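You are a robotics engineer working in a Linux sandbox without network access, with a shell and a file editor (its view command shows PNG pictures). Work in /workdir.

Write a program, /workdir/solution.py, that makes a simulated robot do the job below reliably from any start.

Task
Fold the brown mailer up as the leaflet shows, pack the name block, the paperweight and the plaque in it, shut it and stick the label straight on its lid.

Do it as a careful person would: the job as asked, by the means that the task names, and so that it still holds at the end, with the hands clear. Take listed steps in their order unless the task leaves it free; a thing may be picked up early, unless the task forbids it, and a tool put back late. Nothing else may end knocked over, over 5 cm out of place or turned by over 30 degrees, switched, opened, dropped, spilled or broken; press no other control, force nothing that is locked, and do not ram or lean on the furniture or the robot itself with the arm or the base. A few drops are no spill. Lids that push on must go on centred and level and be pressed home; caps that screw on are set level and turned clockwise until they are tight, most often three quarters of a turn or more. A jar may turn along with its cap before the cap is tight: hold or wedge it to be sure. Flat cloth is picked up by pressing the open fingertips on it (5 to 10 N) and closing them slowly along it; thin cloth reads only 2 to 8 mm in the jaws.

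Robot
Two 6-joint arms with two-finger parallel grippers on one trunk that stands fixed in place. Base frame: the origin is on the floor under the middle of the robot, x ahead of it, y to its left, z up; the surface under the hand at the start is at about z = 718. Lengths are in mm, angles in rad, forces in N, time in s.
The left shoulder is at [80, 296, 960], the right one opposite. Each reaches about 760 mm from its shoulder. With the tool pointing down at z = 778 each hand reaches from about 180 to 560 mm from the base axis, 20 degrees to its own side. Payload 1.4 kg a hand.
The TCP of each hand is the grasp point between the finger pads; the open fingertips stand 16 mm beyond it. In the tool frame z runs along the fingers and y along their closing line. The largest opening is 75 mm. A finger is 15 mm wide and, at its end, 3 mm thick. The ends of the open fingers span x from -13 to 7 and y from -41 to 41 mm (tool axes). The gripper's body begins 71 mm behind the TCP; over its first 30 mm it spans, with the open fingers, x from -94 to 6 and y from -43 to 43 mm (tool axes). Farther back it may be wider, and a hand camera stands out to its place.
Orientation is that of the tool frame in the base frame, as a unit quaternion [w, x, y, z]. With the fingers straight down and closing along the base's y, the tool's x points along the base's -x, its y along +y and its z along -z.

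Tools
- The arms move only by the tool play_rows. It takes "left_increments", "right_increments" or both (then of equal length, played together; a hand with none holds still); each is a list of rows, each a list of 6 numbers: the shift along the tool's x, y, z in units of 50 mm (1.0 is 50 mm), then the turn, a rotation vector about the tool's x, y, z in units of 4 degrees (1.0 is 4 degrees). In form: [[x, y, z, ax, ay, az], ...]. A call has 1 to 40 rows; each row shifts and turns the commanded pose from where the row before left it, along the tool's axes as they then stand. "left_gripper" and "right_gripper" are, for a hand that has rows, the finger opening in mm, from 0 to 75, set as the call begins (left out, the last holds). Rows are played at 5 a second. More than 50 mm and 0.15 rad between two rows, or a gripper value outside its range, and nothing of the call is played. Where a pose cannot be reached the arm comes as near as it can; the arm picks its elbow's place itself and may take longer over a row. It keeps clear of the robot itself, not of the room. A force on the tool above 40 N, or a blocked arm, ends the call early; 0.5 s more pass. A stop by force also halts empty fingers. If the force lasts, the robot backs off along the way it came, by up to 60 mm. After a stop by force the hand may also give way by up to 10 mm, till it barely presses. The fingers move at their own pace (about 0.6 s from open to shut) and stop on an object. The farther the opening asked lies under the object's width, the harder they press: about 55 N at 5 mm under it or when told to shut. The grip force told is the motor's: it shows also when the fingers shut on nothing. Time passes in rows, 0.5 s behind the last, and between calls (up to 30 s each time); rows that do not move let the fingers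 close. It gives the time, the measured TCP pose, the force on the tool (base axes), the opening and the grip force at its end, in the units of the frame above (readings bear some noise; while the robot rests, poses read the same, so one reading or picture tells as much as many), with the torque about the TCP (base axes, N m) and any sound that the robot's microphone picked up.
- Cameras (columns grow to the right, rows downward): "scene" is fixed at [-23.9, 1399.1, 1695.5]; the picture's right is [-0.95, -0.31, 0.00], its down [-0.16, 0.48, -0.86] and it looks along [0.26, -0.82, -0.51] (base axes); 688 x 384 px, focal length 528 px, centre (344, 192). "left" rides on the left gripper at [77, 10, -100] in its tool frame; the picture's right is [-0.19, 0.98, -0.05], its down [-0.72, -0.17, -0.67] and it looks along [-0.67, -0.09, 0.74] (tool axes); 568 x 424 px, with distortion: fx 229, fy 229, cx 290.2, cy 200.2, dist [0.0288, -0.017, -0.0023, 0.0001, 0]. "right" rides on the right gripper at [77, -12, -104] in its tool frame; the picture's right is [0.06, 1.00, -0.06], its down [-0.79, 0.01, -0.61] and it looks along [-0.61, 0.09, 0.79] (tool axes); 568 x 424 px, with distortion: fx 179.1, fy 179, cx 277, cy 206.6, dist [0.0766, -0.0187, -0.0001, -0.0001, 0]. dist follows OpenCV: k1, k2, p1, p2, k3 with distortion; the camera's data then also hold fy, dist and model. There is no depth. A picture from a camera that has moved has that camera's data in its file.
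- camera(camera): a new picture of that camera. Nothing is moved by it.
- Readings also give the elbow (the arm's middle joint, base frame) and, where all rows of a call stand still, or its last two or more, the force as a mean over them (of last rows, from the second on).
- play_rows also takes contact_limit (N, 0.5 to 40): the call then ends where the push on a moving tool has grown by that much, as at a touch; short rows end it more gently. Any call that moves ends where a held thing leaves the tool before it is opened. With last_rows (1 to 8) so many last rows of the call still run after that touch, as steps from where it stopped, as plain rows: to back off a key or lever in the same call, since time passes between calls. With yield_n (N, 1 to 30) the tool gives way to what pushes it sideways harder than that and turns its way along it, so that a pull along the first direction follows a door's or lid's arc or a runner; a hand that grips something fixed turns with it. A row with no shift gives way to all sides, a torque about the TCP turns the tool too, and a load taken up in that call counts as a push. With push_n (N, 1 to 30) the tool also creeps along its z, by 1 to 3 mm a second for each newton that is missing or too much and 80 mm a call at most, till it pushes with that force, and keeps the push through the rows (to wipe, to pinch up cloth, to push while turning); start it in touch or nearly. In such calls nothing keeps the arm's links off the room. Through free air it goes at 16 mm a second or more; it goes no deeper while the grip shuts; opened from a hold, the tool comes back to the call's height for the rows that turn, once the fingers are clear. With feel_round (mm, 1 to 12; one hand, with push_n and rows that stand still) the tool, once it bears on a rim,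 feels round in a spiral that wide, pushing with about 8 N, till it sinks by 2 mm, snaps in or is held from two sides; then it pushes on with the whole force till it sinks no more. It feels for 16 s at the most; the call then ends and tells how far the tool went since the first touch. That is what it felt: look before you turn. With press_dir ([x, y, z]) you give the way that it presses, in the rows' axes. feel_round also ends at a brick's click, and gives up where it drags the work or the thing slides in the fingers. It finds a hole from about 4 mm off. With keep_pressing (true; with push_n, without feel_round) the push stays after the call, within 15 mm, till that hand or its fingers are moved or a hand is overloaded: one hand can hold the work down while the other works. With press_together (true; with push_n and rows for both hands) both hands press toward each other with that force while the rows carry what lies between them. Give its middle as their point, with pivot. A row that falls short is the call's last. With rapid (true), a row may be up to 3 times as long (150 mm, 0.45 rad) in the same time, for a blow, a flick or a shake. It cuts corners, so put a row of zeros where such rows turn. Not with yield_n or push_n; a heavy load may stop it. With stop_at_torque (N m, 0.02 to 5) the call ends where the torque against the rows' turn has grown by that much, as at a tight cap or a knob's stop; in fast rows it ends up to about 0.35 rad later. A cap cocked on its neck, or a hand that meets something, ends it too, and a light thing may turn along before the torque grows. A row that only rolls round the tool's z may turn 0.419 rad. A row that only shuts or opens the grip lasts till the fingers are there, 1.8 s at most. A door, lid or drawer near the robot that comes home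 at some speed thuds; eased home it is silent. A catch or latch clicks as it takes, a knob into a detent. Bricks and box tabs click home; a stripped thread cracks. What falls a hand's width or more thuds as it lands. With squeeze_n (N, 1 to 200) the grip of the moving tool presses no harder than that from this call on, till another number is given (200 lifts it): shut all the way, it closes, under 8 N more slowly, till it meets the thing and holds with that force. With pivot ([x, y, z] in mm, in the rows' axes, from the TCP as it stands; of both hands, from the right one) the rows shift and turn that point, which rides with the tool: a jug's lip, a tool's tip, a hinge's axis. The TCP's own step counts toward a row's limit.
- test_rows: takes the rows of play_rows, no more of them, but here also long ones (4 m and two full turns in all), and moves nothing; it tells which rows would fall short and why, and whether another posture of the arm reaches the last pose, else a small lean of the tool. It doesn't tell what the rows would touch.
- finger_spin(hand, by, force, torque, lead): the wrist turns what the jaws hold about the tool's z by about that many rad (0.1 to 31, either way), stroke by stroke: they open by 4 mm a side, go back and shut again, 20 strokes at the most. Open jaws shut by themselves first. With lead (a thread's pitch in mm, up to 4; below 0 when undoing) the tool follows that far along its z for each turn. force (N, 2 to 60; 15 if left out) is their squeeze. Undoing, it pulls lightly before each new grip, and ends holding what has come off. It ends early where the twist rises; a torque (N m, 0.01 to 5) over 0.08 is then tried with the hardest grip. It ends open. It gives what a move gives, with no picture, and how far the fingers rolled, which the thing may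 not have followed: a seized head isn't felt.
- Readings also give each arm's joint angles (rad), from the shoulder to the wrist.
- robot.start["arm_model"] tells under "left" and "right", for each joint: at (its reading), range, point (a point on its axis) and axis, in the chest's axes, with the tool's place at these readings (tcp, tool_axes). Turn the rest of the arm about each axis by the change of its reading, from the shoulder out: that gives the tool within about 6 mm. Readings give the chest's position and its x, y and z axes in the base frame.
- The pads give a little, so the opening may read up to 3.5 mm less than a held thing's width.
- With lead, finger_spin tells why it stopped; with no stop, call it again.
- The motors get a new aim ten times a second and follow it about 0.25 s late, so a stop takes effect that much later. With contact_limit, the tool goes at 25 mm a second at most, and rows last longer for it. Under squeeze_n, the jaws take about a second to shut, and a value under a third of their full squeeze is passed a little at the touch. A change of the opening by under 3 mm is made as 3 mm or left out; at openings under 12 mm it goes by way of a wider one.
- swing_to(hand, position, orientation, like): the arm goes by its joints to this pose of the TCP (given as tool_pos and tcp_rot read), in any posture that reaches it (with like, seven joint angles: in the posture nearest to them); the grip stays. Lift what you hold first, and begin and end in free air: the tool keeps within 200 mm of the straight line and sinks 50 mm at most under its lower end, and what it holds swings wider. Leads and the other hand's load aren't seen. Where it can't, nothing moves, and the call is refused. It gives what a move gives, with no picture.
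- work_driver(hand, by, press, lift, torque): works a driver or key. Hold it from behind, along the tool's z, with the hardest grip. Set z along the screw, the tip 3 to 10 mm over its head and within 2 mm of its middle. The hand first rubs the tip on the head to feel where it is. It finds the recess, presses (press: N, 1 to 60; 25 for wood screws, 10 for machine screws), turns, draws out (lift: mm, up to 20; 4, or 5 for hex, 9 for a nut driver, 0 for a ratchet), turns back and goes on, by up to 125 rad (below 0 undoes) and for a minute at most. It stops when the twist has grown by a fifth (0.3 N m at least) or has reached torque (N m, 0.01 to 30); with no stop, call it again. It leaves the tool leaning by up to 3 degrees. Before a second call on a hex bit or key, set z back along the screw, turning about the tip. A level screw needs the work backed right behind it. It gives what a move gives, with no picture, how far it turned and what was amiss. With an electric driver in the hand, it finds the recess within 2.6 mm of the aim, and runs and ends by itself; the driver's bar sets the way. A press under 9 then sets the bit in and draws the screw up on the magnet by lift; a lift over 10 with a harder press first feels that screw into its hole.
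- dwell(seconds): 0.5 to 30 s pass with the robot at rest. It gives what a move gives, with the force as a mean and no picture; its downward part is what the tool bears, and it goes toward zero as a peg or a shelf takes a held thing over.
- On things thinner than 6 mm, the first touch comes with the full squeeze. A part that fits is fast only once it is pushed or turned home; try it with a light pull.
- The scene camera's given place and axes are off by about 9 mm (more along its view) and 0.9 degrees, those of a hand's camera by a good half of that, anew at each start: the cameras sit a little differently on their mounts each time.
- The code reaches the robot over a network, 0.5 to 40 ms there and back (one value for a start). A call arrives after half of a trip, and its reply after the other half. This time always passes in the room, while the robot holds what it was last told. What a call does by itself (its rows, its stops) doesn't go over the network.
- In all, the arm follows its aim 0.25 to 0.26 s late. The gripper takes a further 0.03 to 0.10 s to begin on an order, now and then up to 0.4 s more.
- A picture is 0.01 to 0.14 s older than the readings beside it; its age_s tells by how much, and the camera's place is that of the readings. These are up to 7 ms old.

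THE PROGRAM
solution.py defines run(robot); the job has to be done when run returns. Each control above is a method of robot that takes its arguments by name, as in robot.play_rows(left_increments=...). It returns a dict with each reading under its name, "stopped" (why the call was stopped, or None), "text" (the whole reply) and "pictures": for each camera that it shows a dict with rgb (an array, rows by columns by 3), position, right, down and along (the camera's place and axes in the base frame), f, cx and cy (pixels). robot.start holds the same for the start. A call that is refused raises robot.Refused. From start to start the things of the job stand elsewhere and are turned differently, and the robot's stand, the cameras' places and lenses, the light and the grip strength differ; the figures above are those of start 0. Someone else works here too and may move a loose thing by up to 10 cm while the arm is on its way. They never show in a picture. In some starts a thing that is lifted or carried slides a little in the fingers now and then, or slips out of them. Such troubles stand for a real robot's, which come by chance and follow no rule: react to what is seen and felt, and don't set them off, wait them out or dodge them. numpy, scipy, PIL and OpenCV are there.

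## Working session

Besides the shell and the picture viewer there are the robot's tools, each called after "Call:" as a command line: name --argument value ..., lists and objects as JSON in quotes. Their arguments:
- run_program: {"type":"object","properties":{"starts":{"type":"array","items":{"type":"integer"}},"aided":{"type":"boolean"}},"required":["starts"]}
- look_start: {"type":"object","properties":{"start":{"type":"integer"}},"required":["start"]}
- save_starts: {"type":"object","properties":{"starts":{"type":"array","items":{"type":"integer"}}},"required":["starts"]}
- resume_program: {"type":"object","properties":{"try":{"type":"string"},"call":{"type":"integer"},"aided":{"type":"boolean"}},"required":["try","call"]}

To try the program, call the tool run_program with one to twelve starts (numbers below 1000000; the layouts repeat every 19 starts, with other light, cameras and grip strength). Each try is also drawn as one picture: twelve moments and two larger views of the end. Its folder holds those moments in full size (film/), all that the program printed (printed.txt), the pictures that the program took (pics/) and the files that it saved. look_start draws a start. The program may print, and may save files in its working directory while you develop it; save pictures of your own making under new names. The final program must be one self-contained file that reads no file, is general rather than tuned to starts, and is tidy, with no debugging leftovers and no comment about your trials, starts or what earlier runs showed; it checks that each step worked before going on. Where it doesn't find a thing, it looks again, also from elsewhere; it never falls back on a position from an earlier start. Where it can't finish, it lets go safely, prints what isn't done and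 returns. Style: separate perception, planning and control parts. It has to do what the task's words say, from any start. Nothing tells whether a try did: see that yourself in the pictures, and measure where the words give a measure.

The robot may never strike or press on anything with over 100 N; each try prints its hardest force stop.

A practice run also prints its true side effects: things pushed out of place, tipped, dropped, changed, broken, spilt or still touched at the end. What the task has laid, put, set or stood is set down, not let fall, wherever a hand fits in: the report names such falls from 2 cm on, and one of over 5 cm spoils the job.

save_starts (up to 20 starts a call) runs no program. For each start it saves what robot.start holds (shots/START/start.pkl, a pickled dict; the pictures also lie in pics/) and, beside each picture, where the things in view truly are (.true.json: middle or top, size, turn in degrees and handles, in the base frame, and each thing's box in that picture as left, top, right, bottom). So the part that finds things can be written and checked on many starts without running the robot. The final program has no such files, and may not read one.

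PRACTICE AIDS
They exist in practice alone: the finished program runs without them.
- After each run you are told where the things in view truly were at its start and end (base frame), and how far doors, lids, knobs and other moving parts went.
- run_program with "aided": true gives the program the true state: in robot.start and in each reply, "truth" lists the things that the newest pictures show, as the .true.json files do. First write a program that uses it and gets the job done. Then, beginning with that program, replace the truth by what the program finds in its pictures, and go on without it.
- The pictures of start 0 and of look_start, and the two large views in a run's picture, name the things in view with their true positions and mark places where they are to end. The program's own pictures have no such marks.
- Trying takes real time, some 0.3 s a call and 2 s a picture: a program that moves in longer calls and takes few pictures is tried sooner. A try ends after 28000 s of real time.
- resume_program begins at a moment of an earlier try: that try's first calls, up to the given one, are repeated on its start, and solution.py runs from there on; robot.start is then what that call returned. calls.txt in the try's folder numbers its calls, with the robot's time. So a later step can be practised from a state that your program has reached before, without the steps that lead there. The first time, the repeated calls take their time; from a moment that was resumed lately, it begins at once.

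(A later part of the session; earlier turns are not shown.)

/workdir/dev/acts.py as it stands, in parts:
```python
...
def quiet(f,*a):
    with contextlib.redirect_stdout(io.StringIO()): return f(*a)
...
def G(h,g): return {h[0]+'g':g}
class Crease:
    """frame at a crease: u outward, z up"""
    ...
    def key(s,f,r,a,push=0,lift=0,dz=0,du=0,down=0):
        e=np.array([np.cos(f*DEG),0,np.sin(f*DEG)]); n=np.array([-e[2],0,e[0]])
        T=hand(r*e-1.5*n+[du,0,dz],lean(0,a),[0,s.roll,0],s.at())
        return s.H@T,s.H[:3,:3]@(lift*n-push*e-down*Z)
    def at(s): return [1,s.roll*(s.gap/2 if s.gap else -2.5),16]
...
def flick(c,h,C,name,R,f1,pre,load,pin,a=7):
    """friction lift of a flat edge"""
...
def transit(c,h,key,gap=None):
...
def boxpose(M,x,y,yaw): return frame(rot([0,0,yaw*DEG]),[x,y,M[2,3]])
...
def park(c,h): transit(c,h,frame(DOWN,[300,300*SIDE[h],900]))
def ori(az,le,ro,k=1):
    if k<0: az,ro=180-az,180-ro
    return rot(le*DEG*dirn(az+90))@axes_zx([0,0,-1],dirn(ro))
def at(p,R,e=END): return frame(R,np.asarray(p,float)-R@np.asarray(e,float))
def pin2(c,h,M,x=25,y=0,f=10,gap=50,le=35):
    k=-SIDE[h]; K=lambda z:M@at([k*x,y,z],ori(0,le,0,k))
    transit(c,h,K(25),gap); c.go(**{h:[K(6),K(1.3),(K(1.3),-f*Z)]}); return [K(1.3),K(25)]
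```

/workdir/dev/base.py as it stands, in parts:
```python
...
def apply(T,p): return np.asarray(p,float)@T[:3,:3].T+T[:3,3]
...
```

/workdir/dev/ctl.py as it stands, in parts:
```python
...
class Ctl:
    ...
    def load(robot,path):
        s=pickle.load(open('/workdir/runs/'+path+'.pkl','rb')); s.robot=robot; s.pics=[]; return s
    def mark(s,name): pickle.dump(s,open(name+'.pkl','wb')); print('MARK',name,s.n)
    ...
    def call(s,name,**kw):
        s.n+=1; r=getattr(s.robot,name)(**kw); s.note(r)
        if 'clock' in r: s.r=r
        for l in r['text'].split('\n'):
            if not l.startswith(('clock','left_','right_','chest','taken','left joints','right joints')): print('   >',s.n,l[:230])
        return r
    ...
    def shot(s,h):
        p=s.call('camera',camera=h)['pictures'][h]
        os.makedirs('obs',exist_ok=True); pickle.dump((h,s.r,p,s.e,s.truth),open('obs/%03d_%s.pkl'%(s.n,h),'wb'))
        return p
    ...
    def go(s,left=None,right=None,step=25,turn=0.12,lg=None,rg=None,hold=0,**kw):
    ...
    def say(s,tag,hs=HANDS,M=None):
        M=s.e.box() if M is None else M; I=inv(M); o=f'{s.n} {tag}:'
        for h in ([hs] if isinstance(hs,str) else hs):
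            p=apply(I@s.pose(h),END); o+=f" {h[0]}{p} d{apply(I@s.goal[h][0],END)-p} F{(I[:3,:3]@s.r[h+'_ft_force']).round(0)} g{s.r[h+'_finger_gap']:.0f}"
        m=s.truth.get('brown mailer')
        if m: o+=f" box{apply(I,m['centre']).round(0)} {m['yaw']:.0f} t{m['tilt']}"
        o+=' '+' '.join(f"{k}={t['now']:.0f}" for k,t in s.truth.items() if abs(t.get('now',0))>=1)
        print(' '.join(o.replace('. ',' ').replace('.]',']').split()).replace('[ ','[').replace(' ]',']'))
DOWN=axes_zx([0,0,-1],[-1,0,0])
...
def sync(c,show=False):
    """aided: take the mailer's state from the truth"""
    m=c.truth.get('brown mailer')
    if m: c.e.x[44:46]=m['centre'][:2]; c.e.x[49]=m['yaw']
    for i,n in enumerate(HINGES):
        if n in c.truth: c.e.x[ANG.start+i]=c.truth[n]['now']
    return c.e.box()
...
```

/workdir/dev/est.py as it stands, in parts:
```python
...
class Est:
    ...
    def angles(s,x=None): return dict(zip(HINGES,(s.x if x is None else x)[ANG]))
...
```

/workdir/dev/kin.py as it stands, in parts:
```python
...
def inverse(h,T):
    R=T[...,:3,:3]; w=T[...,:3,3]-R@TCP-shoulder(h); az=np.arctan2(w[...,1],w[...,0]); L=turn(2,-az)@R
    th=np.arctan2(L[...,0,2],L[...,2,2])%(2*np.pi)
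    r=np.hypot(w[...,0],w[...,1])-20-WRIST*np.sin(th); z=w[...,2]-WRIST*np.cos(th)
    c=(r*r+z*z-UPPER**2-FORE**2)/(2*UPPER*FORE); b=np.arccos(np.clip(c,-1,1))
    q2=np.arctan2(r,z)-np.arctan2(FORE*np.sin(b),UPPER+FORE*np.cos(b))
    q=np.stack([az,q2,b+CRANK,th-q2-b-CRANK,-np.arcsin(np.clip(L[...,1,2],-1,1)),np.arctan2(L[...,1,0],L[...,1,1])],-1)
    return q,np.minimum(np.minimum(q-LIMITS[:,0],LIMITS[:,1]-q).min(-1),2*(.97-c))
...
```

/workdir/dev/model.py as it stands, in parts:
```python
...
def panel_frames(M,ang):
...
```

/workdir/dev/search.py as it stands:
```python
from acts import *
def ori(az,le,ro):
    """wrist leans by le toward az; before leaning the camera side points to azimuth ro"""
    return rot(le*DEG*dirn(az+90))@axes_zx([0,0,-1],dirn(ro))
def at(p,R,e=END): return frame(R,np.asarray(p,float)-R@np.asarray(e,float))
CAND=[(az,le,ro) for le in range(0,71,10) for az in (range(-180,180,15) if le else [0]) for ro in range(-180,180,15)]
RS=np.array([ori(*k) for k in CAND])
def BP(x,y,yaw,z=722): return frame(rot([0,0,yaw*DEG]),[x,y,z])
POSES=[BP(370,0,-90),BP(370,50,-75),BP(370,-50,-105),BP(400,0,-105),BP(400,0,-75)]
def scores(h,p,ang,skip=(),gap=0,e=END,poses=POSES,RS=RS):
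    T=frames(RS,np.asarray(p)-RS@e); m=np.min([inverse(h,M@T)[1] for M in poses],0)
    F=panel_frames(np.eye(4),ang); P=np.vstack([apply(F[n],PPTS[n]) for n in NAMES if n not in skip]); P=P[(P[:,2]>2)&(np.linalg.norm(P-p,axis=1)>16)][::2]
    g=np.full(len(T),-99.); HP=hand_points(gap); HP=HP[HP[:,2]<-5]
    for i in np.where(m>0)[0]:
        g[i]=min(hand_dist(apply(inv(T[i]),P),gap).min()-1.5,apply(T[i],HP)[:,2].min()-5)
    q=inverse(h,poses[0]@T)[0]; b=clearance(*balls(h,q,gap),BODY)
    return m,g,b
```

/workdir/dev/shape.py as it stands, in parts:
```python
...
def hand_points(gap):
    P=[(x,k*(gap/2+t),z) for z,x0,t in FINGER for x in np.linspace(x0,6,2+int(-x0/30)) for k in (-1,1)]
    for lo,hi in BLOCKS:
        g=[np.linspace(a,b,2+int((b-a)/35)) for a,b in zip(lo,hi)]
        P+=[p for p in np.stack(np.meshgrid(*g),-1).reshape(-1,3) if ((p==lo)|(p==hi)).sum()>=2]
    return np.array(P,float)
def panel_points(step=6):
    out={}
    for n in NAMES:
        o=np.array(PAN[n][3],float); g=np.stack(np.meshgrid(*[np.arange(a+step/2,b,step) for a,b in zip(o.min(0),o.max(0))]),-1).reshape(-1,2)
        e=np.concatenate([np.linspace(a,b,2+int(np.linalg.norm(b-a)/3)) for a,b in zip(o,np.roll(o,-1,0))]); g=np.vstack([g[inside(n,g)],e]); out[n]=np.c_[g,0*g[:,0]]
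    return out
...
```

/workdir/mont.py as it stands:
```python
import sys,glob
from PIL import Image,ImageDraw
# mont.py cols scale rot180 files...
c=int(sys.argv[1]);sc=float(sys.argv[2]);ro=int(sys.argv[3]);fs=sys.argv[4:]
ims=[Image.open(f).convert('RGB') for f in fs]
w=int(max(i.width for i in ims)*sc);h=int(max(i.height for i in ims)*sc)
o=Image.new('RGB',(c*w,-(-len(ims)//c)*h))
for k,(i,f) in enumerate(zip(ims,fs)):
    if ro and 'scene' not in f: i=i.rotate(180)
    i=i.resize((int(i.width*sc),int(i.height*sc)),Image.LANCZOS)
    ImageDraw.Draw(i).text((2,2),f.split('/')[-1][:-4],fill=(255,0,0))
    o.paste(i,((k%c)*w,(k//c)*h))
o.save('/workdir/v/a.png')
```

Call:
resume_program --try "044_start8" --call 63 --aided true

```text
start 8: the program ran to its end; ended at 191 s after 17 calls; force stops 0; side effects: prize box is still touched; picture: runs/045_start8/film.png
truly, at the start (base frame, mm): brown mailer middle [458.0, 58.0, 726.0], turned 168.0 degrees; name block middle [267.0, 302.0, 733.0], turned 65.0 degrees; brown mailer inside top [457.0, 54.0, 727.0], turned 168.0 degrees; paperweight middle [361.0, 422.0, 732.0], turned -68.0 degrees; plaque middle [478.0, 274.0, 732.0], turned -171.0 degrees; label middle [549.0, -261.0, 800.0], turned -78.0 degrees; brown mailer right lid wing middle [330.0, -80.0, 726.0], turned to 0.0 degrees (shut 90.0, open 0.0); brown mailer right back ear middle [335.0, 2.0, 726.0], turned to 0.0 degrees (shut 90.0, open 0.0); brown mailer lid middle [425.0, -99.0, 726.0], turned to -0.0 degrees (shut 90.0, open 0.0); brown mailer back wall middle [441.0, -21.0, 726.0], turned to -0.0 degrees (shut 90.0, open 0.0); brown mailer right front ear middle [368.0, 158.0, 726.0], turned to -0.0 degrees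 (shut 90.0, open 0.0); brown mailer tuck flap middle [410.0, -173.0, 726.0], turned to -0.0 degrees (shut 90.0, open 0.0); brown mailer right outer wall middle [344.0, 82.0, 726.0], turned to -0.0 degrees (shut 90.0, open 0.0); brown mailer right wall top middle [314.0, 88.0, 726.0], turned to 0.0 degrees (shut 90.0, open 0.0); brown mailer right inner wall middle [284.0, 94.0, 726.0], turned to 0.0 degrees (shut 90.0, open 0.0); brown mailer left lid wing middle [520.0, -119.0, 726.0], turned to 0.0 degrees (shut 90.0, open 0.0)
truly, at the end (base frame, mm): brown mailer middle [374.0, -2.0, 726.0], turned -90.0 degrees; name block middle [267.0, 302.0, 733.0], turned 65.0 degrees; brown mailer inside top [378.0, -2.0, 727.0], turned -90.0 degrees; plaque middle [478.0, 274.0, 732.0], turned -171.0 degrees; label middle [549.0, -261.0, 800.0], turned -78.0 degrees; brown mailer right back ear middle [421.0, -89.0, 760.0], turned to 84.6 degrees (shut 90.0, open 0.0); brown mailer right outer wall middle [373.0, -118.0, 726.0], turned to 0.0 degrees (shut 90.0, open 0.0); brown mailer right wall top middle [373.0, -149.0, 726.0], turned to 0.0 degrees (shut 90.0, open 0.0); brown mailer front wall middle [312.0, -2.0, 752.0], turned to 72.3 degrees (shut 90.0, open 0.0); brown mailer back wall middle [442.0, -2.0, 749.0], turned to 58.7 degrees (shut 90.0, open 0.0); brown mailer right inner wall middle [373.0, -179.0, 726.0], turned to -0.0 degrees (shut 90.0, open 0.0); brown mailer right front ear middle [334.0, -90.0, 758.0], turned to 81.0 degrees (shut 90.0, open 0.0); brown mailer left outer wall middle [374.0, 114.0, 726.0], turned to 0.5 degrees (shut 90.0, open 0.0); brown mailer right lid wing middle [493.0, -99.0, 809.0], turned to -0.0 degrees (shut 90.0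, open 0.0); brown mailer left front ear middle [312.0, 107.0, 751.0], turned to -0.6 degrees (shut 90.0, open 0.0); brown mailer left back ear middle [442.0, 106.0, 748.0], turned to -1.2 degrees (shut 90.0, open 0.0)
truly, parts that move: brown mailer right lid wing turns from 90 (shut) to 0 (open) degrees: 0 at the start, 0 to 0 on the way, -0 at the end; brown mailer right back ear turns from 90 (shut) to 0 (open) degrees: 0 at the start, -1.2 to 142.3 on the way, 84.6 at the end; brown mailer lid turns from 90 (shut) to 0 (open) degrees: -0 at the start, -14.8 to -0 on the way, -14.7 at the end; brown mailer back wall turns from 90 (shut) to 0 (open) degrees: -0 at the start, -0 to 77.2 on the way, 58.7 at the end; brown mailer right front ear turns from 90 (shut) to 0 (open) degrees: -0 at the start, -0.6 to 150 on the way, 81 at the end; brown mailer tuck flap turns from 90 (shut) to 0 (open) degrees: -0 at the start, -1.4 to -0 on the way, -1.4 at the end; brown mailer right outer wall turns from 90 (shut) to 0 (open) degrees: -0 at the start, -0 to -0 on the way, 0 at the end; brown mailer right wall top turns from 90 (shut) to 0 (open) degrees: 0 at the start, 0 to 0 on the way, 0 at the end
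66 pin: l[-24.4 -0.3 3.6] d[-0.6 0.3 -2.3] F[-5 -3 26] g50 r[297.3 -75 159.6] d[1.7 1 -1.6] F[-0 -2 -0] g30 box[1 1 0] -90 t0 back=74 front=84 bearL=-1 lid=-15 bearR=-1
68 f60: r[106.4 -26.8 30.4] d[1 -1.1 -0.9] F[2 -1 0] g0 box[-0 0 0] -90 t0 fearR=59 front=85 back=74 bearR=-1 bearL=-1
69 f120: r[70.5 -26.1 31.2] d[0.9 3.1 -1.1] F[1 2 -3] g0 box[-0 0 0] -90 t0 fearR=116 back=74 front=78 bearR=-1 bearL=-1
70 f140: r[60.5 -33.3 29.7] d[0.1 3.6 -0.3] F[-0 2 -4] g0 box[-0 0 0] -90 t0 fearR=134 back=74 front=75 bearL=-1 bearR=-1
71 f155: r[55.3 -43 29.2] d[-0.8 6.1 -0.7] F[0 3 -2] g0 box[-0 0 0] -90 t0 fearR=150 back=74 front=72 bearL=-1 bearR=-1
73 off: r[110.2 -32.4 27.7] d[-0.4 2.4 1.7] F[1 1 -2] g0 box[-0 0 0] -90 t0 fearR=81 back=74 front=72 bearR=-1 bearL=-1
75 f60: r[105.7 30.5 34.5] d[1.6 2.7 -1.2] F[1 2 -4] g0 box[-0 0 0] -90 t0 bearR=59 back=77 front=72 fearR=81 bearL=-1
76 f120: r[69.7 33 37.9] d[1.6 -4.6 -3.1] F[2 -2 2] g0 box[-0 0 0] -90 t0 bearR=120 back=68 front=72 fearR=81 bearL=-1
77 f140: r[59.6 40.9 35.5] d[1.1 -6.1 -2.6] F[2 -1 2] g0 box[-0 0 0] -90 t0 bearR=137 front=72 back=59 fearR=81 bearL=-1 lid=-15
78 f145: r[58.3 42.9 34.7] d[0.1 -5.9 -2.4] F[2 -3 1] g0 box[-0 0 0] -90 t0 bearR=142 front=72 back=59 fearR=81 bearL=-1 lid=-15
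80 off: r[111.3 35.3 34.9] d[-1.6 -0.2 -2.1] F[-0 -2 2] g0 box[-0 0 0] -90 t0 bearR=85 front=72 back=59 fearR=81 bearL=-1
MARK ears 80
```

```bash
cd /workdir; cat > /tmp/s1.py <<'E'
import sys; sys.path.insert(0,'/workdir/dev')
from search import *
for name,y in (('front',-92),('back',92)):
    S=[]
    for f in (55,70,93):
        ang=dict(front=72,back=60,lid=0,fearR=82,bearR=82); ang[name]=f
        p=apply(panel_frames(np.eye(4),ang)[name],[75,y,-6])
        m,g,b=scores('right',p,ang); s=np.minimum(np.minimum(m*40,g),b); S.append(s)
        print(name,f,p,[(CAND[i],round(s[i],1)) for i in np.argsort(-s)[:5]])
    S=np.array(S)
    s=S.min(0); print('const',[(CAND[i],S[:,i].round().tolist()) for i in np.argsort(-s)[:6]])
E
time python3 /tmp/s1.py | sed 's/np.float64//g'
```

```text
front 55 [ 75.  -80.5  28.1] [((90, 30, -15), (3.7)), ((90, 30, 0), (3.6)), ((90, 20, -90), (2.8)), ((90, 20, -15), (2.6)), ((105, 20, -30), (2.6))]
front 70 [ 75.  -72.3  34.1] [((-135, 50, 0), (4.8)), ((-60, 40, 0), (3.8)), ((-90, 30, 0), (3.0)), ((-105, 30, 0), (2.8)), ((-75, 30, 0), (2.6))]
front 93 [ 75.  -57.5  38.8] [((-75, 40, 0), (8.5)), ((-60, 40, 0), (7.9)), ((-90, 30, 15), (7.4)), ((-75, 30, 0), (7.4)), ((-105, 30, 0), (7.3))]
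const [((-135, 50, 0), [-1.0, 5.0, 5.0]), ((0, 60, -105), [0.0, 0.0, -1.0]), ((-90, 30, 0), [-1.0, 3.0, 7.0]), ((-30, 50, 15), [-1.0, 2.0, 3.0]), ((0, 70, -90), [-0.0, -0.0, -1.0]), ((-90, 30, 15), [-1.0, 2.0, 7.0])]
back 55 [75.  80.5 28.1] [((-90, 30, 15), (4.8)), ((-90, 50, 0), (4.8)), ((-90, 60, 0), (4.8)), ((-90, 50, -15), (4.7)), ((-90, 60, -15), (4.7))]
back 70 [75.  72.3 34.1] [((-90, 60, -15), (4.8)), ((-90, 60, 0), (4.7)), ((-90, 50, 15), (4.4)), ((-90, 40, 15), (4.3)), ((-90, 60, -30), (3.9))]
back 93 [75.  57.5 38.8] [((0, 70, -60), (6.0)), ((-15, 70, -75), (4.0)), ((-15, 70, -90), (3.7)), ((0, 60, -60), (3.3)), ((-90, 60, 0), (3.2))]
const [((-90, 60, 0), [5.0, 5.0, 3.0]), ((-15, 70, -105), [3.0, 3.0, 3.0]), ((-15, 70, -90), [2.0, 2.0, 4.0]), ((-90, 50, 15), [3.0, 4.0, 1.0]), ((-90, 60, -15), [5.0, 5.0, 1.0]), ((-90, 50, 0), [5.0, 4.0, 1.0])]
real	0m12.036s
user	0m7.363s
sys	0m0.192s
```

```bash
cd /workdir; cat > /tmp/s1.py <<'E'
import sys; sys.path.insert(0,'/workdir/dev')
from search import *
for name,y in (('fearR',-63),('bearR',63)):
    S=[]
    for f in (0,30,60,90,120,140):
        ang=dict(front=84,back=82,lid=15); ang[name]=f
        p=apply(panel_frames(np.eye(4),ang)[name],[85+38,y,-6])
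        m,g,b=scores('right',p,ang); s=np.minimum(np.minimum(m*40,g),b); S.append(s)
    S=np.array(S)
    for rng in (slice(0,6),slice(0,3),slice(2,6),slice(3,6)):
        s=S[rng].min(0); print('const',rng,[(CAND[i],S[:,i].round().tolist()) for i in np.argsort(-s)[:5]])
E
sed -i 's/>16)\]\[::2\]/>16)]/' dev/search.py; sed -i 's/def panel_points(step=6)/def panel_points(step=4)/' dev/shape.py
time python3 /tmp/s1.py | sed 's/np.float64//g;s/\.0//g'
```

```text
const slice(0, 6, None) [((-30, 40, -150), [1, 5, 8, 7, 4, 1]), ((-15, 40, -150), [-0, 5, 6, 7, 6, 3]), ((-15, 60, -105), [-0, 4, 8, 9, 7, 5]), ((-30, 30, -150), [-1, 5, 6, 5, 3, 1]), ((-15, 50, -120), [-1, 4, 9, 8, 6, 5])]
const slice(0, 3, None) [((-45, 40, 30), [2, 4, 2, -7, -10, -10]), ((-30, 40, 15), [2, 4, 1, -4, -7, -8]), ((-75, 40, -150), [1, 3, 4, 1, -8, -10]), ((-30, 40, 30), [1, 3, 2, -4, -8, -9]), ((-30, 40, -150), [1, 5, 8, 7, 4, 1])]
const slice(2, 6, None) [((0, 40, -135), [-3, 3, 6, 7, 7, 5]), ((-15, 60, -105), [-0, 4, 8, 9, 7, 5]), ((-15, 50, -120), [-1, 4, 9, 8, 6, 5]), ((0, 30, -150), [-4, 3, 5, 6, 6, 4]), ((-15, 60, -90), [-2, 1, 5, 9, 7, 4])]
const slice(3, 6, None) [((15, 30, -150), [-4, -1, 4, 6, 6, 6]), ((0, 40, -135), [-3, 3, 6, 7, 7, 5]), ((-15, 60, -105), [-0, 4, 8, 9, 7, 5]), ((-15, 50, -120), [-1, 4, 9, 8, 6, 5]), ((0, 30, -150), [-4, 3, 5, 6, 6, 4])]
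const slice(0, 6, None) [((-15, 60, -105), [-2, 2, 6, 9, 7, 1]), ((-30, 60, -120), [-2, -0, 5, 4, 4, 6]), ((-30, 60, -105), [-2, 1, 5, 6, 6, 3]), ((-30, 50, -120), [-3, -2, 3, 7, 8, -2]), ((-45, 50, -120), [-3, -3, 1, 6, 9, -0])]
const slice(0, 3, None) [((0, 60, -60), [-1, 2, 4, 5, -10, -16]), ((-15, 60, -90), [-1, 3, 7, 9, 4, -6]), ((-15, 60, -75), [-1, 2, 4, 5, -5, -13]), ((-15, 60, -105), [-2, 2, 6, 9, 7, 1]), ((-30, 60, -120), [-2, -0, 5, 4, 4, 6])]
const slice(2, 6, None) [((-30, 60, -120), [-2, -0, 5, 4, 4, 6]), ((-30, 50, -135), [-3, -1, 4, 7, 8, 7]), ((-30, 60, -105), [-2, 1, 5, 6, 6, 3]), ((-30, 40, -150), [-3, -2, 3, 7, 8, 3]), ((-45, 40, -150), [-4, -3, 1, 5, 8, 8])]
const slice(3, 6, None) [((-30, 50, -135), [-3, -1, 4, 7, 8, 7]), ((-45, 40, -150), [-4, -3, 1, 5, 8, 8]), ((-30, 60, -120), [-2, -0, 5, 4, 4, 6]), ((-75, 50, -105), [-4, -4, -2, 4, 6, 5]), ((-45, 50, -135), [-3, -3, 1, 6, 4, 6])]
real	0m55.925s
user	0m40.914s
sys	0m0.260s
```

```bash
cd /workdir; cat >> dev/acts.py <<'E'
def ear(c,h,name,f1=143,hold=8):
    M=sync(c); ang=c.e.angles(); k=-SIDE[h]; s=-1 if name[0]=='f' else 1
    R=ori(-10,48,-125,k) if s<0 else ori(-30,50,-133,k)
    def K(f,r=36,off=5,load=0):
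        F=panel_frames(np.eye(4),{**ang,name:f})[name]; y=s*np.interp(f,[45,90,140],[80,69,62])
        return M@at(apply(F,[k*(85+r),y,-off]),R),load*(M@F)[:3,2]
    transit(c,h,K(0,40,16),0)
    for fs in ([0,15,30,45,60,75,90],[105,120,130,f1]):
        c.go(**{h:[K(f,load=min(2.5,f/15)) for f in fs]}); c.say('f%d'%fs[-1],h)
    c.call('dwell',seconds=hold)
    c.go(**{h:[K(f) for f in range(130,50,-15)]}); c.say('off',h)
E
cat > solution.py <<'E'
import sys,time; sys.path.insert(0,'/workdir/dev')
from acts import *
def run(robot):
    c=Ctl.load(robot,'042_start8/front'); M=sync(c)
    park(c,'right')
    quiet(carry,c,'left',boxpose(M,400,0,215)); park(c,'left')
    quiet(carry,c,'right',boxpose(M,370,0,270)); c.mark('B'); M=sync(c)
    off=pin2(c,'right',M); c.say('pin')
    ear(c,'left','fearL'); ear(c,'left','bearL'); c.go(right=off); park(c,'right')
    off=pin2(c,'left',M); c.say('pin')
    ear(c,'right','fearR'); ear(c,'right','bearR')
    c.mark('ears')
E
```

```text
(no output)
```

Call:
resume_program --try "042_start8" --call 47 --aided true

```text
start 8: the program ran to its end; ended at 241 s after 40 calls; force stops 0; side effects: prize box is still touched; picture: runs/046_start8/film.png
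truly, at the start (base frame, mm): brown mailer middle [458.0, 58.0, 726.0], turned 168.0 degrees; name block middle [267.0, 302.0, 733.0], turned 65.0 degrees; brown mailer inside top [457.0, 54.0, 727.0], turned 168.0 degrees; paperweight middle [361.0, 422.0, 732.0], turned -68.0 degrees; plaque middle [478.0, 274.0, 732.0], turned -171.0 degrees; label middle [549.0, -261.0, 800.0], turned -78.0 degrees; brown mailer right lid wing middle [330.0, -80.0, 726.0], turned to 0.0 degrees (shut 90.0, open 0.0); brown mailer right back ear middle [335.0, 2.0, 726.0], turned to 0.0 degrees (shut 90.0, open 0.0); brown mailer lid middle [425.0, -99.0, 726.0], turned to -0.0 degrees (shut 90.0, open 0.0); brown mailer back wall middle [441.0, -21.0, 726.0], turned to -0.0 degrees (shut 90.0, open 0.0); brown mailer right front ear middle [368.0, 158.0, 726.0], turned to -0.0 degrees (shut 90.0, open 0.0); brown mailer tuck flap middle [410.0, -173.0, 726.0], turned to -0.0 degrees (shut 90.0, open 0.0); brown mailer right outer wall middle [344.0, 82.0, 726.0], turned to -0.0 degrees (shut 90.0, open 0.0); brown mailer right wall top middle [314.0, 88.0, 726.0], turned to 0.0 degrees (shut 90.0, open 0.0); brown mailer right inner wall middle [284.0, 94.0, 726.0], turned to 0.0 degrees (shut 90.0, open 0.0); brown mailer left lid wing middle [520.0, -119.0, 726.0], turned to 0.0 degrees (shut 90.0, open 0.0)
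truly, at the end (base frame, mm): brown mailer middle [373.0, 1.0, 726.0], turned -90.0 degrees; name block middle [267.0, 302.0, 733.0], turned 65.0 degrees; brown mailer inside top [377.0, 1.0, 727.0], turned -90.0 degrees; plaque middle [478.0, 274.0, 732.0], turned -171.0 degrees; label middle [549.0, -261.0, 800.0], turned -78.0 degrees; brown mailer right back ear middle [414.0, -84.0, 759.0], turned to 88.8 degrees (shut 90.0, open 0.0); brown mailer right outer wall middle [372.0, -115.0, 726.0], turned to 0.7 degrees (shut 90.0, open 0.0); brown mailer right wall top middle [372.0, -146.0, 727.0], turned to -0.0 degrees (shut 90.0, open 0.0); brown mailer left front ear middle [337.0, 87.0, 756.0], turned to 88.6 degrees (shut 90.0, open 0.0); brown mailer left back ear middle [414.0, 87.0, 759.0], turned to 88.6 degrees (shut 90.0, open 0.0); brown mailer front wall middle [314.0, 1.0, 752.0], turned to 78.9 degrees (shut 90.0, open 0.0); brown mailer back wall middle [436.0, 1.0, 752.0], turned to 68.4 degrees (shut 90.0, open 0.0); brown mailer right inner wall middle [372.0, -176.0, 727.0], turned to -0.0 degrees (shut 90.0, open 0.0); brown mailer right front ear middle [337.0, -85.0, 756.0], turned to 86.8 degrees (shut 90.0, open 0.0); brown mailer right lid wing middle [454.0, -96.0, 829.0], turned to 0.0 degrees (shut 90.0, open 0.0); brown mailer left outer wall middle [373.0, 117.0, 726.0], turned to 0.1 degrees (shut 90.0, open 0.0)
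truly, parts that move: brown mailer right lid wing turns from 90 (shut) to 0 (open) degrees: 0 at the start, 0 to 0 on the way, 0 at the end; brown mailer right back ear turns from 90 (shut) to 0 (open) degrees: 0 at the start, -9.3 to 149.8 on the way, 88.8 at the end; brown mailer lid turns from 90 (shut) to 0 (open) degrees: -0 at the start, -0 to 27.9 on the way, 13.4 at the end; brown mailer back wall turns from 90 (shut) to 0 (open) degrees: -0 at the start, -0 to 139.1 on the way, 68.4 at the end; brown mailer right front ear turns from 90 (shut) to 0 (open) degrees: -0 at the start, -11.9 to 146.5 on the way, 86.8 at the end; brown mailer tuck flap turns from 90 (shut) to 0 (open) degrees: -0 at the start, -0.4 to 5.4 on the way, 0.7 at the end; brown mailer right outer wall turns from 90 (shut) to 0 (open) degrees: -0 at the start, -0 to 0.9 on the way, 0.7 at the end; brown mailer right wall top turns from 90 (shut) to 0 (open) degrees: 0 at the start, 0 to 0 on the way, -0 at the end
MARK B 61
63 pin: l[-301 -74.3 158.6] d[3 2.3 -0.6] F[0 2 0] g30 r[24.6 -1.6 2.8] d[0.4 1.6 -1.5] F[1 1 17] g50 box[-0 1 0] -90 t0 front=83 back=68 lid=15
65 f90: l[-87.8 -17.4 21.6] d[-2.2 -2.4 -1.7] F[-1 -1 3] g0 box[-0 0 0] -90 t0 fearL=89 front=83 back=68
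66 f143: l[-58.7 -32.2 12.8] d[-0.6 3.1 -1.1] F[-2 1 2] g0 box[-0 0 0] -90 t0 fearL=148 front=80 back=68
68 off: l[-109.8 -31.7 27.4] d[0 1.5 -0.2] F[2 1 -4] g0 box[-0 0 0] -90 t0 fearL=89 front=80 back=68
70 f90: l[-88.4 26.3 30.2] d[-1.6 -0.4 -2.4] F[-2 0 2] g0 box[-0 0 0] -90 t0 bearL=90 fearL=89 front=80 back=69
71 f143: l[-59.2 36.8 19.6] d[-0 -4 -2.2] F[-2 -2 4] g0 box[-0 0 0] -90 t0 bearL=149 front=80 fearL=89 back=69
73 off: l[-110 39.1 31.8] d[0.2 -1.3 0.4] F[0 -1 -1] g0 box[-0 0 0] -90 t0 bearL=89 front=80 back=69 fearL=89
77 pin: l[-27.8 -1.7 3.2] d[2.8 0.7 -1.9] F[-5 -2 29] g50 r[303 -75.5 157.4] d[-1 2.5 0.7] F[-1 -0 -1] g50 box[-0 0 0] -90 t0 fearL=89 bearL=89 front=80 back=68 lid=13
79 f90: r[90.2 -20.4 21.4] d[-0.2 -0.1 -0.2] F[2 -1 1] g0 box[1 0 0] -90 t0 fearR=87 fearL=89 bearL=89 front=82 back=68
80 f143: r[59.2 -34.7 12.8] d[0.1 5.1 -0.1] F[1 -1 1] g0 box[1 0 0] -90 t0 fearR=146 fearL=89 bearL=89 front=79 back=68
82 off: r[110.9 -31.7 27.6] d[-1.2 0.5 0.6] F[-1 1 -3] g0 box[1 1 0] -90 t0 fearR=87 fearL=89 bearL=89 front=79 back=68
84 f90: r[86.6 26.3 30.6] d[3.4 -0.6 -3] F[1 2 -1] g0 box[-0 0 0] -90 t0 bearR=93 fearR=87 fearL=89 bearL=89 front=79 back=69
85 f143: r[59.3 36.5 20.2] d[-0 -3.8 -2.9] F[2 -3 4] g0 box[-0 0 0] -90 t0 bearR=150 fearL=89 bearL=89 front=79 fearR=87 back=68
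87 off: r[110.8 36.5 31.7] d[-1 1 0.4] F[0 -1 -1] g0 box[-0 0 0] -90 t0 bearR=89 fearL=89 bearL=89 front=79 back=68 fearR=87
MARK ears 87
```

```bash
cd /workdir; cat > solution.py <<'E'
import sys,time; sys.path.insert(0,'/workdir/dev')
from acts import *
def run(robot):
    c=Ctl.load(robot,'046_start8/ears'); M=sync(c); h='right'; k=1; S='R'
    pin=(c.goal['left'][0],-14*Z)
    C=Crease(M,'outer'+S,0,-k,40); transit(c,h,C.key(0,114,12,dz=25,du=7),40)
    flick(c,h,C,'outer'+S,114,45,6,1.5,pin,12)
    C=Crease(M,'outer'+S,0,-k,0)
    c.go(**{h:[C.key(0,125,40,dz=70),C.key(5,125,50),C.key(8,100,50)]},**G(h,0)); c.say('under',h)
    c.go(**{h:[C.key(f,90,np.interp(f,[40,80],[50,20]),lift=2) for f in (20,35,50,65,80)]}); c.say('up',h); c.mark('up')
    K=lambda x,z,g,az=-90,le=28:M@at([k*x,-5,z],ori(az,le,-90,k),[1,k*(g/2+1.5),16])
    c.go(**{h:K(95,90,0,-45,30)}); c.say('a',h)
    c.go(**{h:K(75,86,40,-60,30)},**G(h,40)); c.say('b',h)
    for x,z,g in [(60,75,40),(52,58,40),(52,45,40),(52,35,40),(60,28,32),(68,24,23),(76,22,14),(80,22,6)]:
        c.go(**{h:K(x,z,g)},**G(h,g),hold=1); c.say('r%d %d'%(x,z),h)
    c.shot('left');c.shot('right')
    c.go(**G(h,40),hold=3); c.say('open',h)
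E
```

```text
(no output)
```

Call:
resume_program --try "046_start8" --call 87 --aided true

```text
start 8: the program ran to its end; ended at 270 s after 19 calls; force stops 0; side effects: prize box is still touched; prize box right inner is still touched; prize box flap is still touched; picture: runs/047_start8/film.png
truly, at the start (base frame, mm): brown mailer middle [458.0, 58.0, 726.0], turned 168.0 degrees; name block middle [267.0, 302.0, 733.0], turned 65.0 degrees; brown mailer inside top [457.0, 54.0, 727.0], turned 168.0 degrees; paperweight middle [361.0, 422.0, 732.0], turned -68.0 degrees; plaque middle [478.0, 274.0, 732.0], turned -171.0 degrees; label middle [549.0, -261.0, 800.0], turned -78.0 degrees; brown mailer right lid wing middle [330.0, -80.0, 726.0], turned to 0.0 degrees (shut 90.0, open 0.0); brown mailer right back ear middle [335.0, 2.0, 726.0], turned to 0.0 degrees (shut 90.0, open 0.0); brown mailer lid middle [425.0, -99.0, 726.0], turned to -0.0 degrees (shut 90.0, open 0.0); brown mailer back wall middle [441.0, -21.0, 726.0], turned to -0.0 degrees (shut 90.0, open 0.0); brown mailer right front ear middle [368.0, 158.0, 726.0], turned to -0.0 degrees (shut 90.0, open 0.0); brown mailer tuck flap middle [410.0, -173.0, 726.0], turned to -0.0 degrees (shut 90.0, open 0.0); brown mailer right outer wall middle [344.0, 82.0, 726.0], turned to -0.0 degrees (shut 90.0, open 0.0); brown mailer right wall top middle [314.0, 88.0, 726.0], turned to 0.0 degrees (shut 90.0, open 0.0); brown mailer right inner wall middle [284.0, 94.0, 726.0], turned to 0.0 degrees (shut 90.0, open 0.0); brown mailer left lid wing middle [520.0, -119.0, 726.0], turned to 0.0 degrees (shut 90.0, open 0.0)
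truly, at the end (base frame, mm): brown mailer middle [373.0, 4.0, 726.0], turned -90.0 degrees; name block middle [267.0, 302.0, 733.0], turned 65.0 degrees; brown mailer inside top [377.0, 4.0, 727.0], turned -90.0 degrees; label middle [549.0, -261.0, 800.0], turned -78.0 degrees; brown mailer right inner wall middle [374.0, -64.0, 766.0], turned to 106.6 degrees (shut 90.0, open 0.0); brown mailer right wall top middle [374.0, -84.0, 784.0], turned to 32.7 degrees (shut 90.0, open 0.0); brown mailer right outer wall middle [374.0, -85.0, 754.0], turned to 89.0 degrees (shut 90.0, open 0.0); brown mailer right front ear middle [336.0, -82.0, 757.0], turned to 89.1 degrees (shut 90.0, open 0.0); brown mailer right back ear middle [415.0, -81.0, 758.0], turned to 89.0 degrees (shut 90.0, open 0.0); brown mailer left front ear middle [335.0, 89.0, 757.0], turned to 88.6 degrees (shut 90.0, open 0.0); brown mailer left back ear middle [414.0, 89.0, 758.0], turned to 88.5 degrees (shut 90.0, open 0.0); brown mailer front wall middle [312.0, 3.0, 752.0], turned to 74.1 degrees (shut 90.0, open 0.0); brown mailer back wall middle [437.0, 4.0, 752.0], turned to 69.5 degrees (shut 90.0, open 0.0); brown mailer left outer wall middle [373.0, 120.0, 726.0], turned to 0.1 degrees (shut 90.0, open 0.0); brown mailer right lid wing middle [454.0, -93.0, 830.0], turned to 0.0 degrees (shut 90.0, open 0.0); brown mailer lid middle [453.0, 4.0, 829.0], turned to 12.5 degrees (shut 90.0, open 0.0)
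truly, parts that move: brown mailer right lid wing turns from 90 (shut) to 0 (open) degrees: 0 at the start, 0 to 0 on the way, 0 at the end; brown mailer right back ear turns from 90 (shut) to 0 (open) degrees: 0 at the start, -0.9 to 149.8 on the way, 89 at the end; brown mailer lid turns from 90 (shut) to 0 (open) degrees: -0 at the start, -0 to 17.2 on the way, 12.5 at the end; brown mailer back wall turns from 90 (shut) to 0 (open) degrees: -0 at the start, -0 to 79.3 on the way, 69.5 at the end; brown mailer right front ear turns from 90 (shut) to 0 (open) degrees: -0 at the start, -0.6 to 146.5 on the way, 89.1 at the end; brown mailer tuck flap turns from 90 (shut) to 0 (open) degrees: -0 at the start, -0.4 to 0.7 on the way, 0.7 at the end; brown mailer right outer wall turns from 90 (shut) to 0 (open) degrees: -0 at the start, -0 to 96.2 on the way, 89 at the end; brown mailer right wall top turns from 90 (shut) to 0 (open) degrees: 0 at the start, -0.5 to 61 on the way, 32.7 at the end
outerR f-0 r115.3 z-2.0 [6. 1. 7.] | f45 r108.9 z76.9 [ 2. -1. -1.] lift 34.5 rest 9.8
92 under: r[194.8 -0.6 6.9] d[-6 0.6 3.6] F[9 1 -0] g0 box[-0 0 0] -90 t0 fearL=89 bearL=89 front=79 back=68 outerR=8 lid=12 fearR=87
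93 up: r[103.5 -3.8 90.1] d[4 3.8 -2.6] F[2 -3 2] g0 box[-3 0 0] -90 t0 innerR=-7 topR=2 fearL=89 bearL=88 front=79 back=68 outerR=82 fearR=90 bearR=90
MARK up 93
94 a: r[98.6 -3.4 88.5] d[-2.2 -1.5 1] F[-0 3 -1] g0 box[-3 0 0] -90 t0 innerR=-6 topR=2 fearL=89 bearL=88 front=79 back=68 outerR=84 fearR=88 bearR=89
95 b: r[99 -2.6 80.3] d[-3.2 -1.2 0.3] F[1 1 2] g40 box[-3 0 0] -90 t0 innerR=2 topR=9 fearL=89 bearL=88 front=79 outerR=93 back=68 fearR=103 bearR=96
96 r60 75: r[86.7 -3.8 77.5] d[-5.2 -1.2 -2.5] F[4 -3 4] g40 box[-3 0 0] -90 t0 innerR=20 topR=23 fearL=89 outerR=94 bearL=88 front=79 fearR=113 back=68 bearR=101
97 r52 58: r[77.9 -3.4 60] d[-4.4 -1.6 -2] F[4 -2 7] g40 box[-3 0 0] -90 t0 topR=61 innerR=29 outerR=95 fearR=119 fearL=89 bearL=88 bearR=112 front=79 back=69
98 r52 45: r[70.1 3.2 51] d[3.4 -8.2 -6] F[1 -2 13] g40 box[-3 0 0] -90 t0 topR=50 innerR=54 outerR=96 fearR=128 bearR=111 fearL=89 bearL=88 front=79 back=69
99 r52 35: r[64.6 7.6 44.4] d[8.9 -12.6 -9.4] F[2 -4 16] g40 box[-3 0 0] -90 t0 topR=36 innerR=75 outerR=96 bearR=108 fearR=123 fearL=89 bearL=88 front=77 back=69
100 r60 28: r[69.5 7.9 39.2] d[8 -12.9 -11.2] F[4 -7 26] g33 box[-3 0 0] -90 t0 topR=13 innerR=110 outerR=95 bearR=103 fearR=108 fearL=89 bearL=88 front=75 back=69
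101 r68 24: r[76.1 7.7 35] d[4.9 -12.7 -11] F[4 -9 27] g25 box[-3 0 0] -90 t0 topR=20 innerR=119 outerR=90 bearR=90 fearR=91 fearL=89 bearL=88 front=74 back=69
102 r76 22: r[78.4 7.2 32.6] d[6.1 -12.2 -10.6] F[4 -10 29] g22 box[-3 0 0] -90 t0 topR=28 innerR=116 outerR=90 bearR=89 fearR=90 fearL=89 bearL=88 front=74 back=69
103 r80 22: r[78.6 7.2 32.6] d[5.9 -12.2 -10.6] F[4 -11 29] g22 box[-3 0 0] -90 t0 topR=30 innerR=115 outerR=90 bearR=89 fearR=90 fearL=89 bearL=88 front=74 back=69
106 open: r[73 7.2 28.3] d[11.5 -12.2 -6.3] F[-1 0 4] g40 box[-3 0 0] -90 t0 innerR=107 topR=33 outerR=89 fearR=89 bearR=89 fearL=89 bearL=88 front=74 back=70
```

View /workdir/runs/047_start8/film.png

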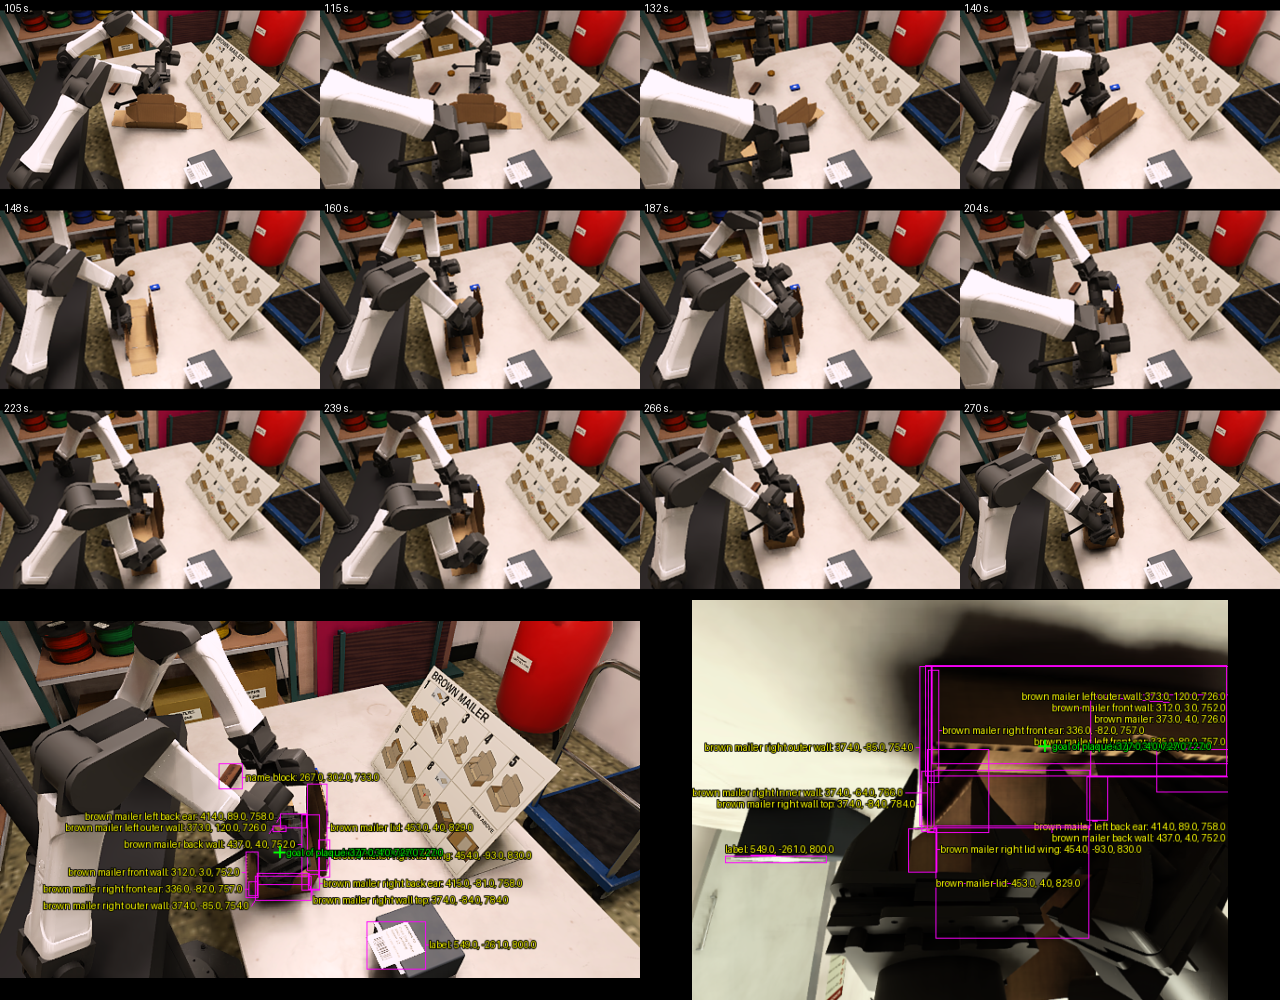

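```bash
cd /workdir; ls runs/047_start8/pics; python3 mont.py 2 1.2 1 runs/047_start8/pics/*[0-9]_*t.png
```

```text
138_left.json
138_left.png
139_right.json
139_right.png
```

View /workdir/v/a.png

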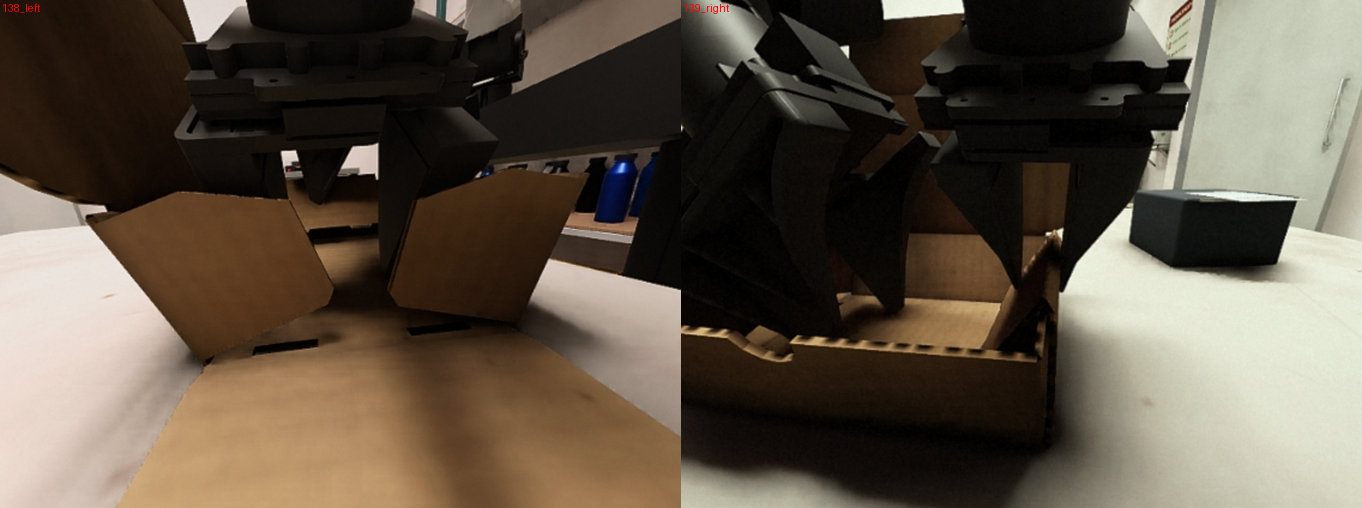

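```bash
cd /workdir; cat > /tmp/s1.py <<'E'
import sys; sys.path.insert(0,'/workdir/dev')
from search import *
for o in [(0,45,180),(0,50,180),(0,45,-165),(0,60,0),(0,65,0),(-15,45,180),(-90,28,-90),(0,70,-90),(0,80,-90)]:
    T=at([60,0,48],ori(*o)); print(o,[round(float(inverse('right',M@T)[1]),2) for M in POSES],inverse('right',POSES[0]@T)[0].round(2).tolist(),apply(T,hand_points(50))[:,2].min())
E
python3 /tmp/s1.py
```

```text
(0, 45, 180) [0.14, 0.35, -0.06, -0.24, 0.55] [0.25, 0.69, 2.22, -0.01, -0.75, 1.92] 28.90811690796322
(0, 50, 180) [0.14, 0.37, -0.06, -0.26, 0.59] [0.23, 0.74, 2.23, -0.09, -0.84, 1.91] 19.181849029246642
(0, 45, -165) [0.41, 0.62, 0.22, 0.04, 0.75] [0.24, 0.71, 2.17, 0.03, -0.76, 1.65] 22.73028199529365
(0, 60, 0) [0.57, 0.51, 0.46, 0.62, 0.49] [0.33, 0.57, 2.28, -0.21, -0.96, -0.98] 17.995535832909468
(0, 65, 0) [0.48, 0.42, 0.43, 0.58, 0.4] [0.29, 0.61, 2.3, -0.33, -1.05, -0.95] 5.730916925440511
(-15, 45, 180) [0.04, 0.24, -0.16, -0.3, 0.44] [0.29, 0.63, 2.42, -0.39, -0.65, 2.02] 22.730281995293666
(-90, 28, -90) [0.98, 1.16, 0.85, 1.12, 1.1] [0.74, 0.49, 2.07, 0.21, 0.32, 0.68] 45.652642186070544
(0, 70, -90) [0.36, 0.32, 0.43, 0.53, 0.32] [0.19, 0.88, 2.08, -0.3, -1.17, 0.51] 22.158452928387522
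(0, 80, -90) [0.21, 0.14, 0.21, 0.14, 0.16] [0.17, 1.02, 2.11, -0.74, -1.33, 0.78] 14.159623087455834
```

```bash
cd /workdir; cat > solution.py <<'E'
import sys,time; sys.path.insert(0,'/workdir/dev')
from acts import *
def run(robot):
    c=Ctl.load(robot,'046_start8/ears'); M=sync(c); h='right'; k=1; S='R'
    pin=(c.goal['left'][0],-14*Z)
    K=lambda z:M@at([k*70,0,z],ori(0,60,0,k))
    transit(c,h,K(62),50); c.go(**{h:[K(45),(K(38),-6*Z),(K(33),-12*Z)]},hold=2); c.say('press',h); c.shot('left')
    c.call('dwell',seconds=5)
    c.go(**{h:[K(38),K(62)]},step=5); c.say('pressed',h)
    C=Crease(M,'outer'+S,0,-k,40); transit(c,h,C.key(0,114,12,dz=25,du=7),40)
    flick(c,h,C,'outer'+S,114,35,5,1.5,pin,12)
    C=Crease(M,'outer'+S,0,-k,0)
    c.go(**{h:[C.key(0,130,40,dz=60),C.key(0,130,50,dz=15),C.key(0,125,50,dz=6),C.key(0,110,50,1,dz=6),C.key(8,100,50,2)]},**G(h,0)); c.say('under',h)
    c.go(**{h:[C.key(f,100,np.interp(f,[40,80],[50,20]),lift=1.5) for f in (20,35,50,65,80)]}); c.say('up',h); c.mark('up')
    K=lambda x,z,g,F,az=-90,le=28:(M@at([k*x,-5,z],ori(az,le,-90,k),[1,k*(g/2+1.5),16]),M[:3,:3]@[k*F[0],0,F[1]])
    c.go(**{h:K(100,98,0,(-1.5,0),-45,30)}); c.say('a',h)
    c.go(**{h:K(76,98,50,(-2,0),-60,30)},**G(h,50)); c.say('b',h)
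    for x,z,g,F in [(58,88,50,(-2,-2)),(48,74,50,(-1,-2.5)),(44,58,50,(0,-3)),(46,42,50,(0,-3)),(54,30,42,(0,-3)),(62,24,32,(-1,-2)),(70,22,23,(-1,-2)),(76,22,14,(-1,-2)),(80,22,6,(-1,-2))]:
        c.go(**{h:K(x,z,g,F)},**G(h,g),hold=1); c.say('r%d %d'%(x,z),h)
    c.shot('right')
    c.go(**G(h,40),hold=3); c.say('open',h); c.mark('rolled')
E
python3 - <<'E'
import re
s=open('/workdir/dev/ctl.py').read()
s=s.replace("""        o+=' '+' '.join(f"{k}={t['now']:.0f}" for k,t in s.truth.items() if abs(t.get('now',0))>=1)
""","""        last=s.__dict__.setdefault('said',{})
        for k in NAMES:
            v=s.truth.get(k,{}).get('now')
            if v is not None and abs(v-last.get(k,0))>=1.5: o+=f' {k}={v:.0f}'; last[k]=v
""")
open('/workdir/dev/ctl.py','w').write(s)
E
```

```text
(no output)
```

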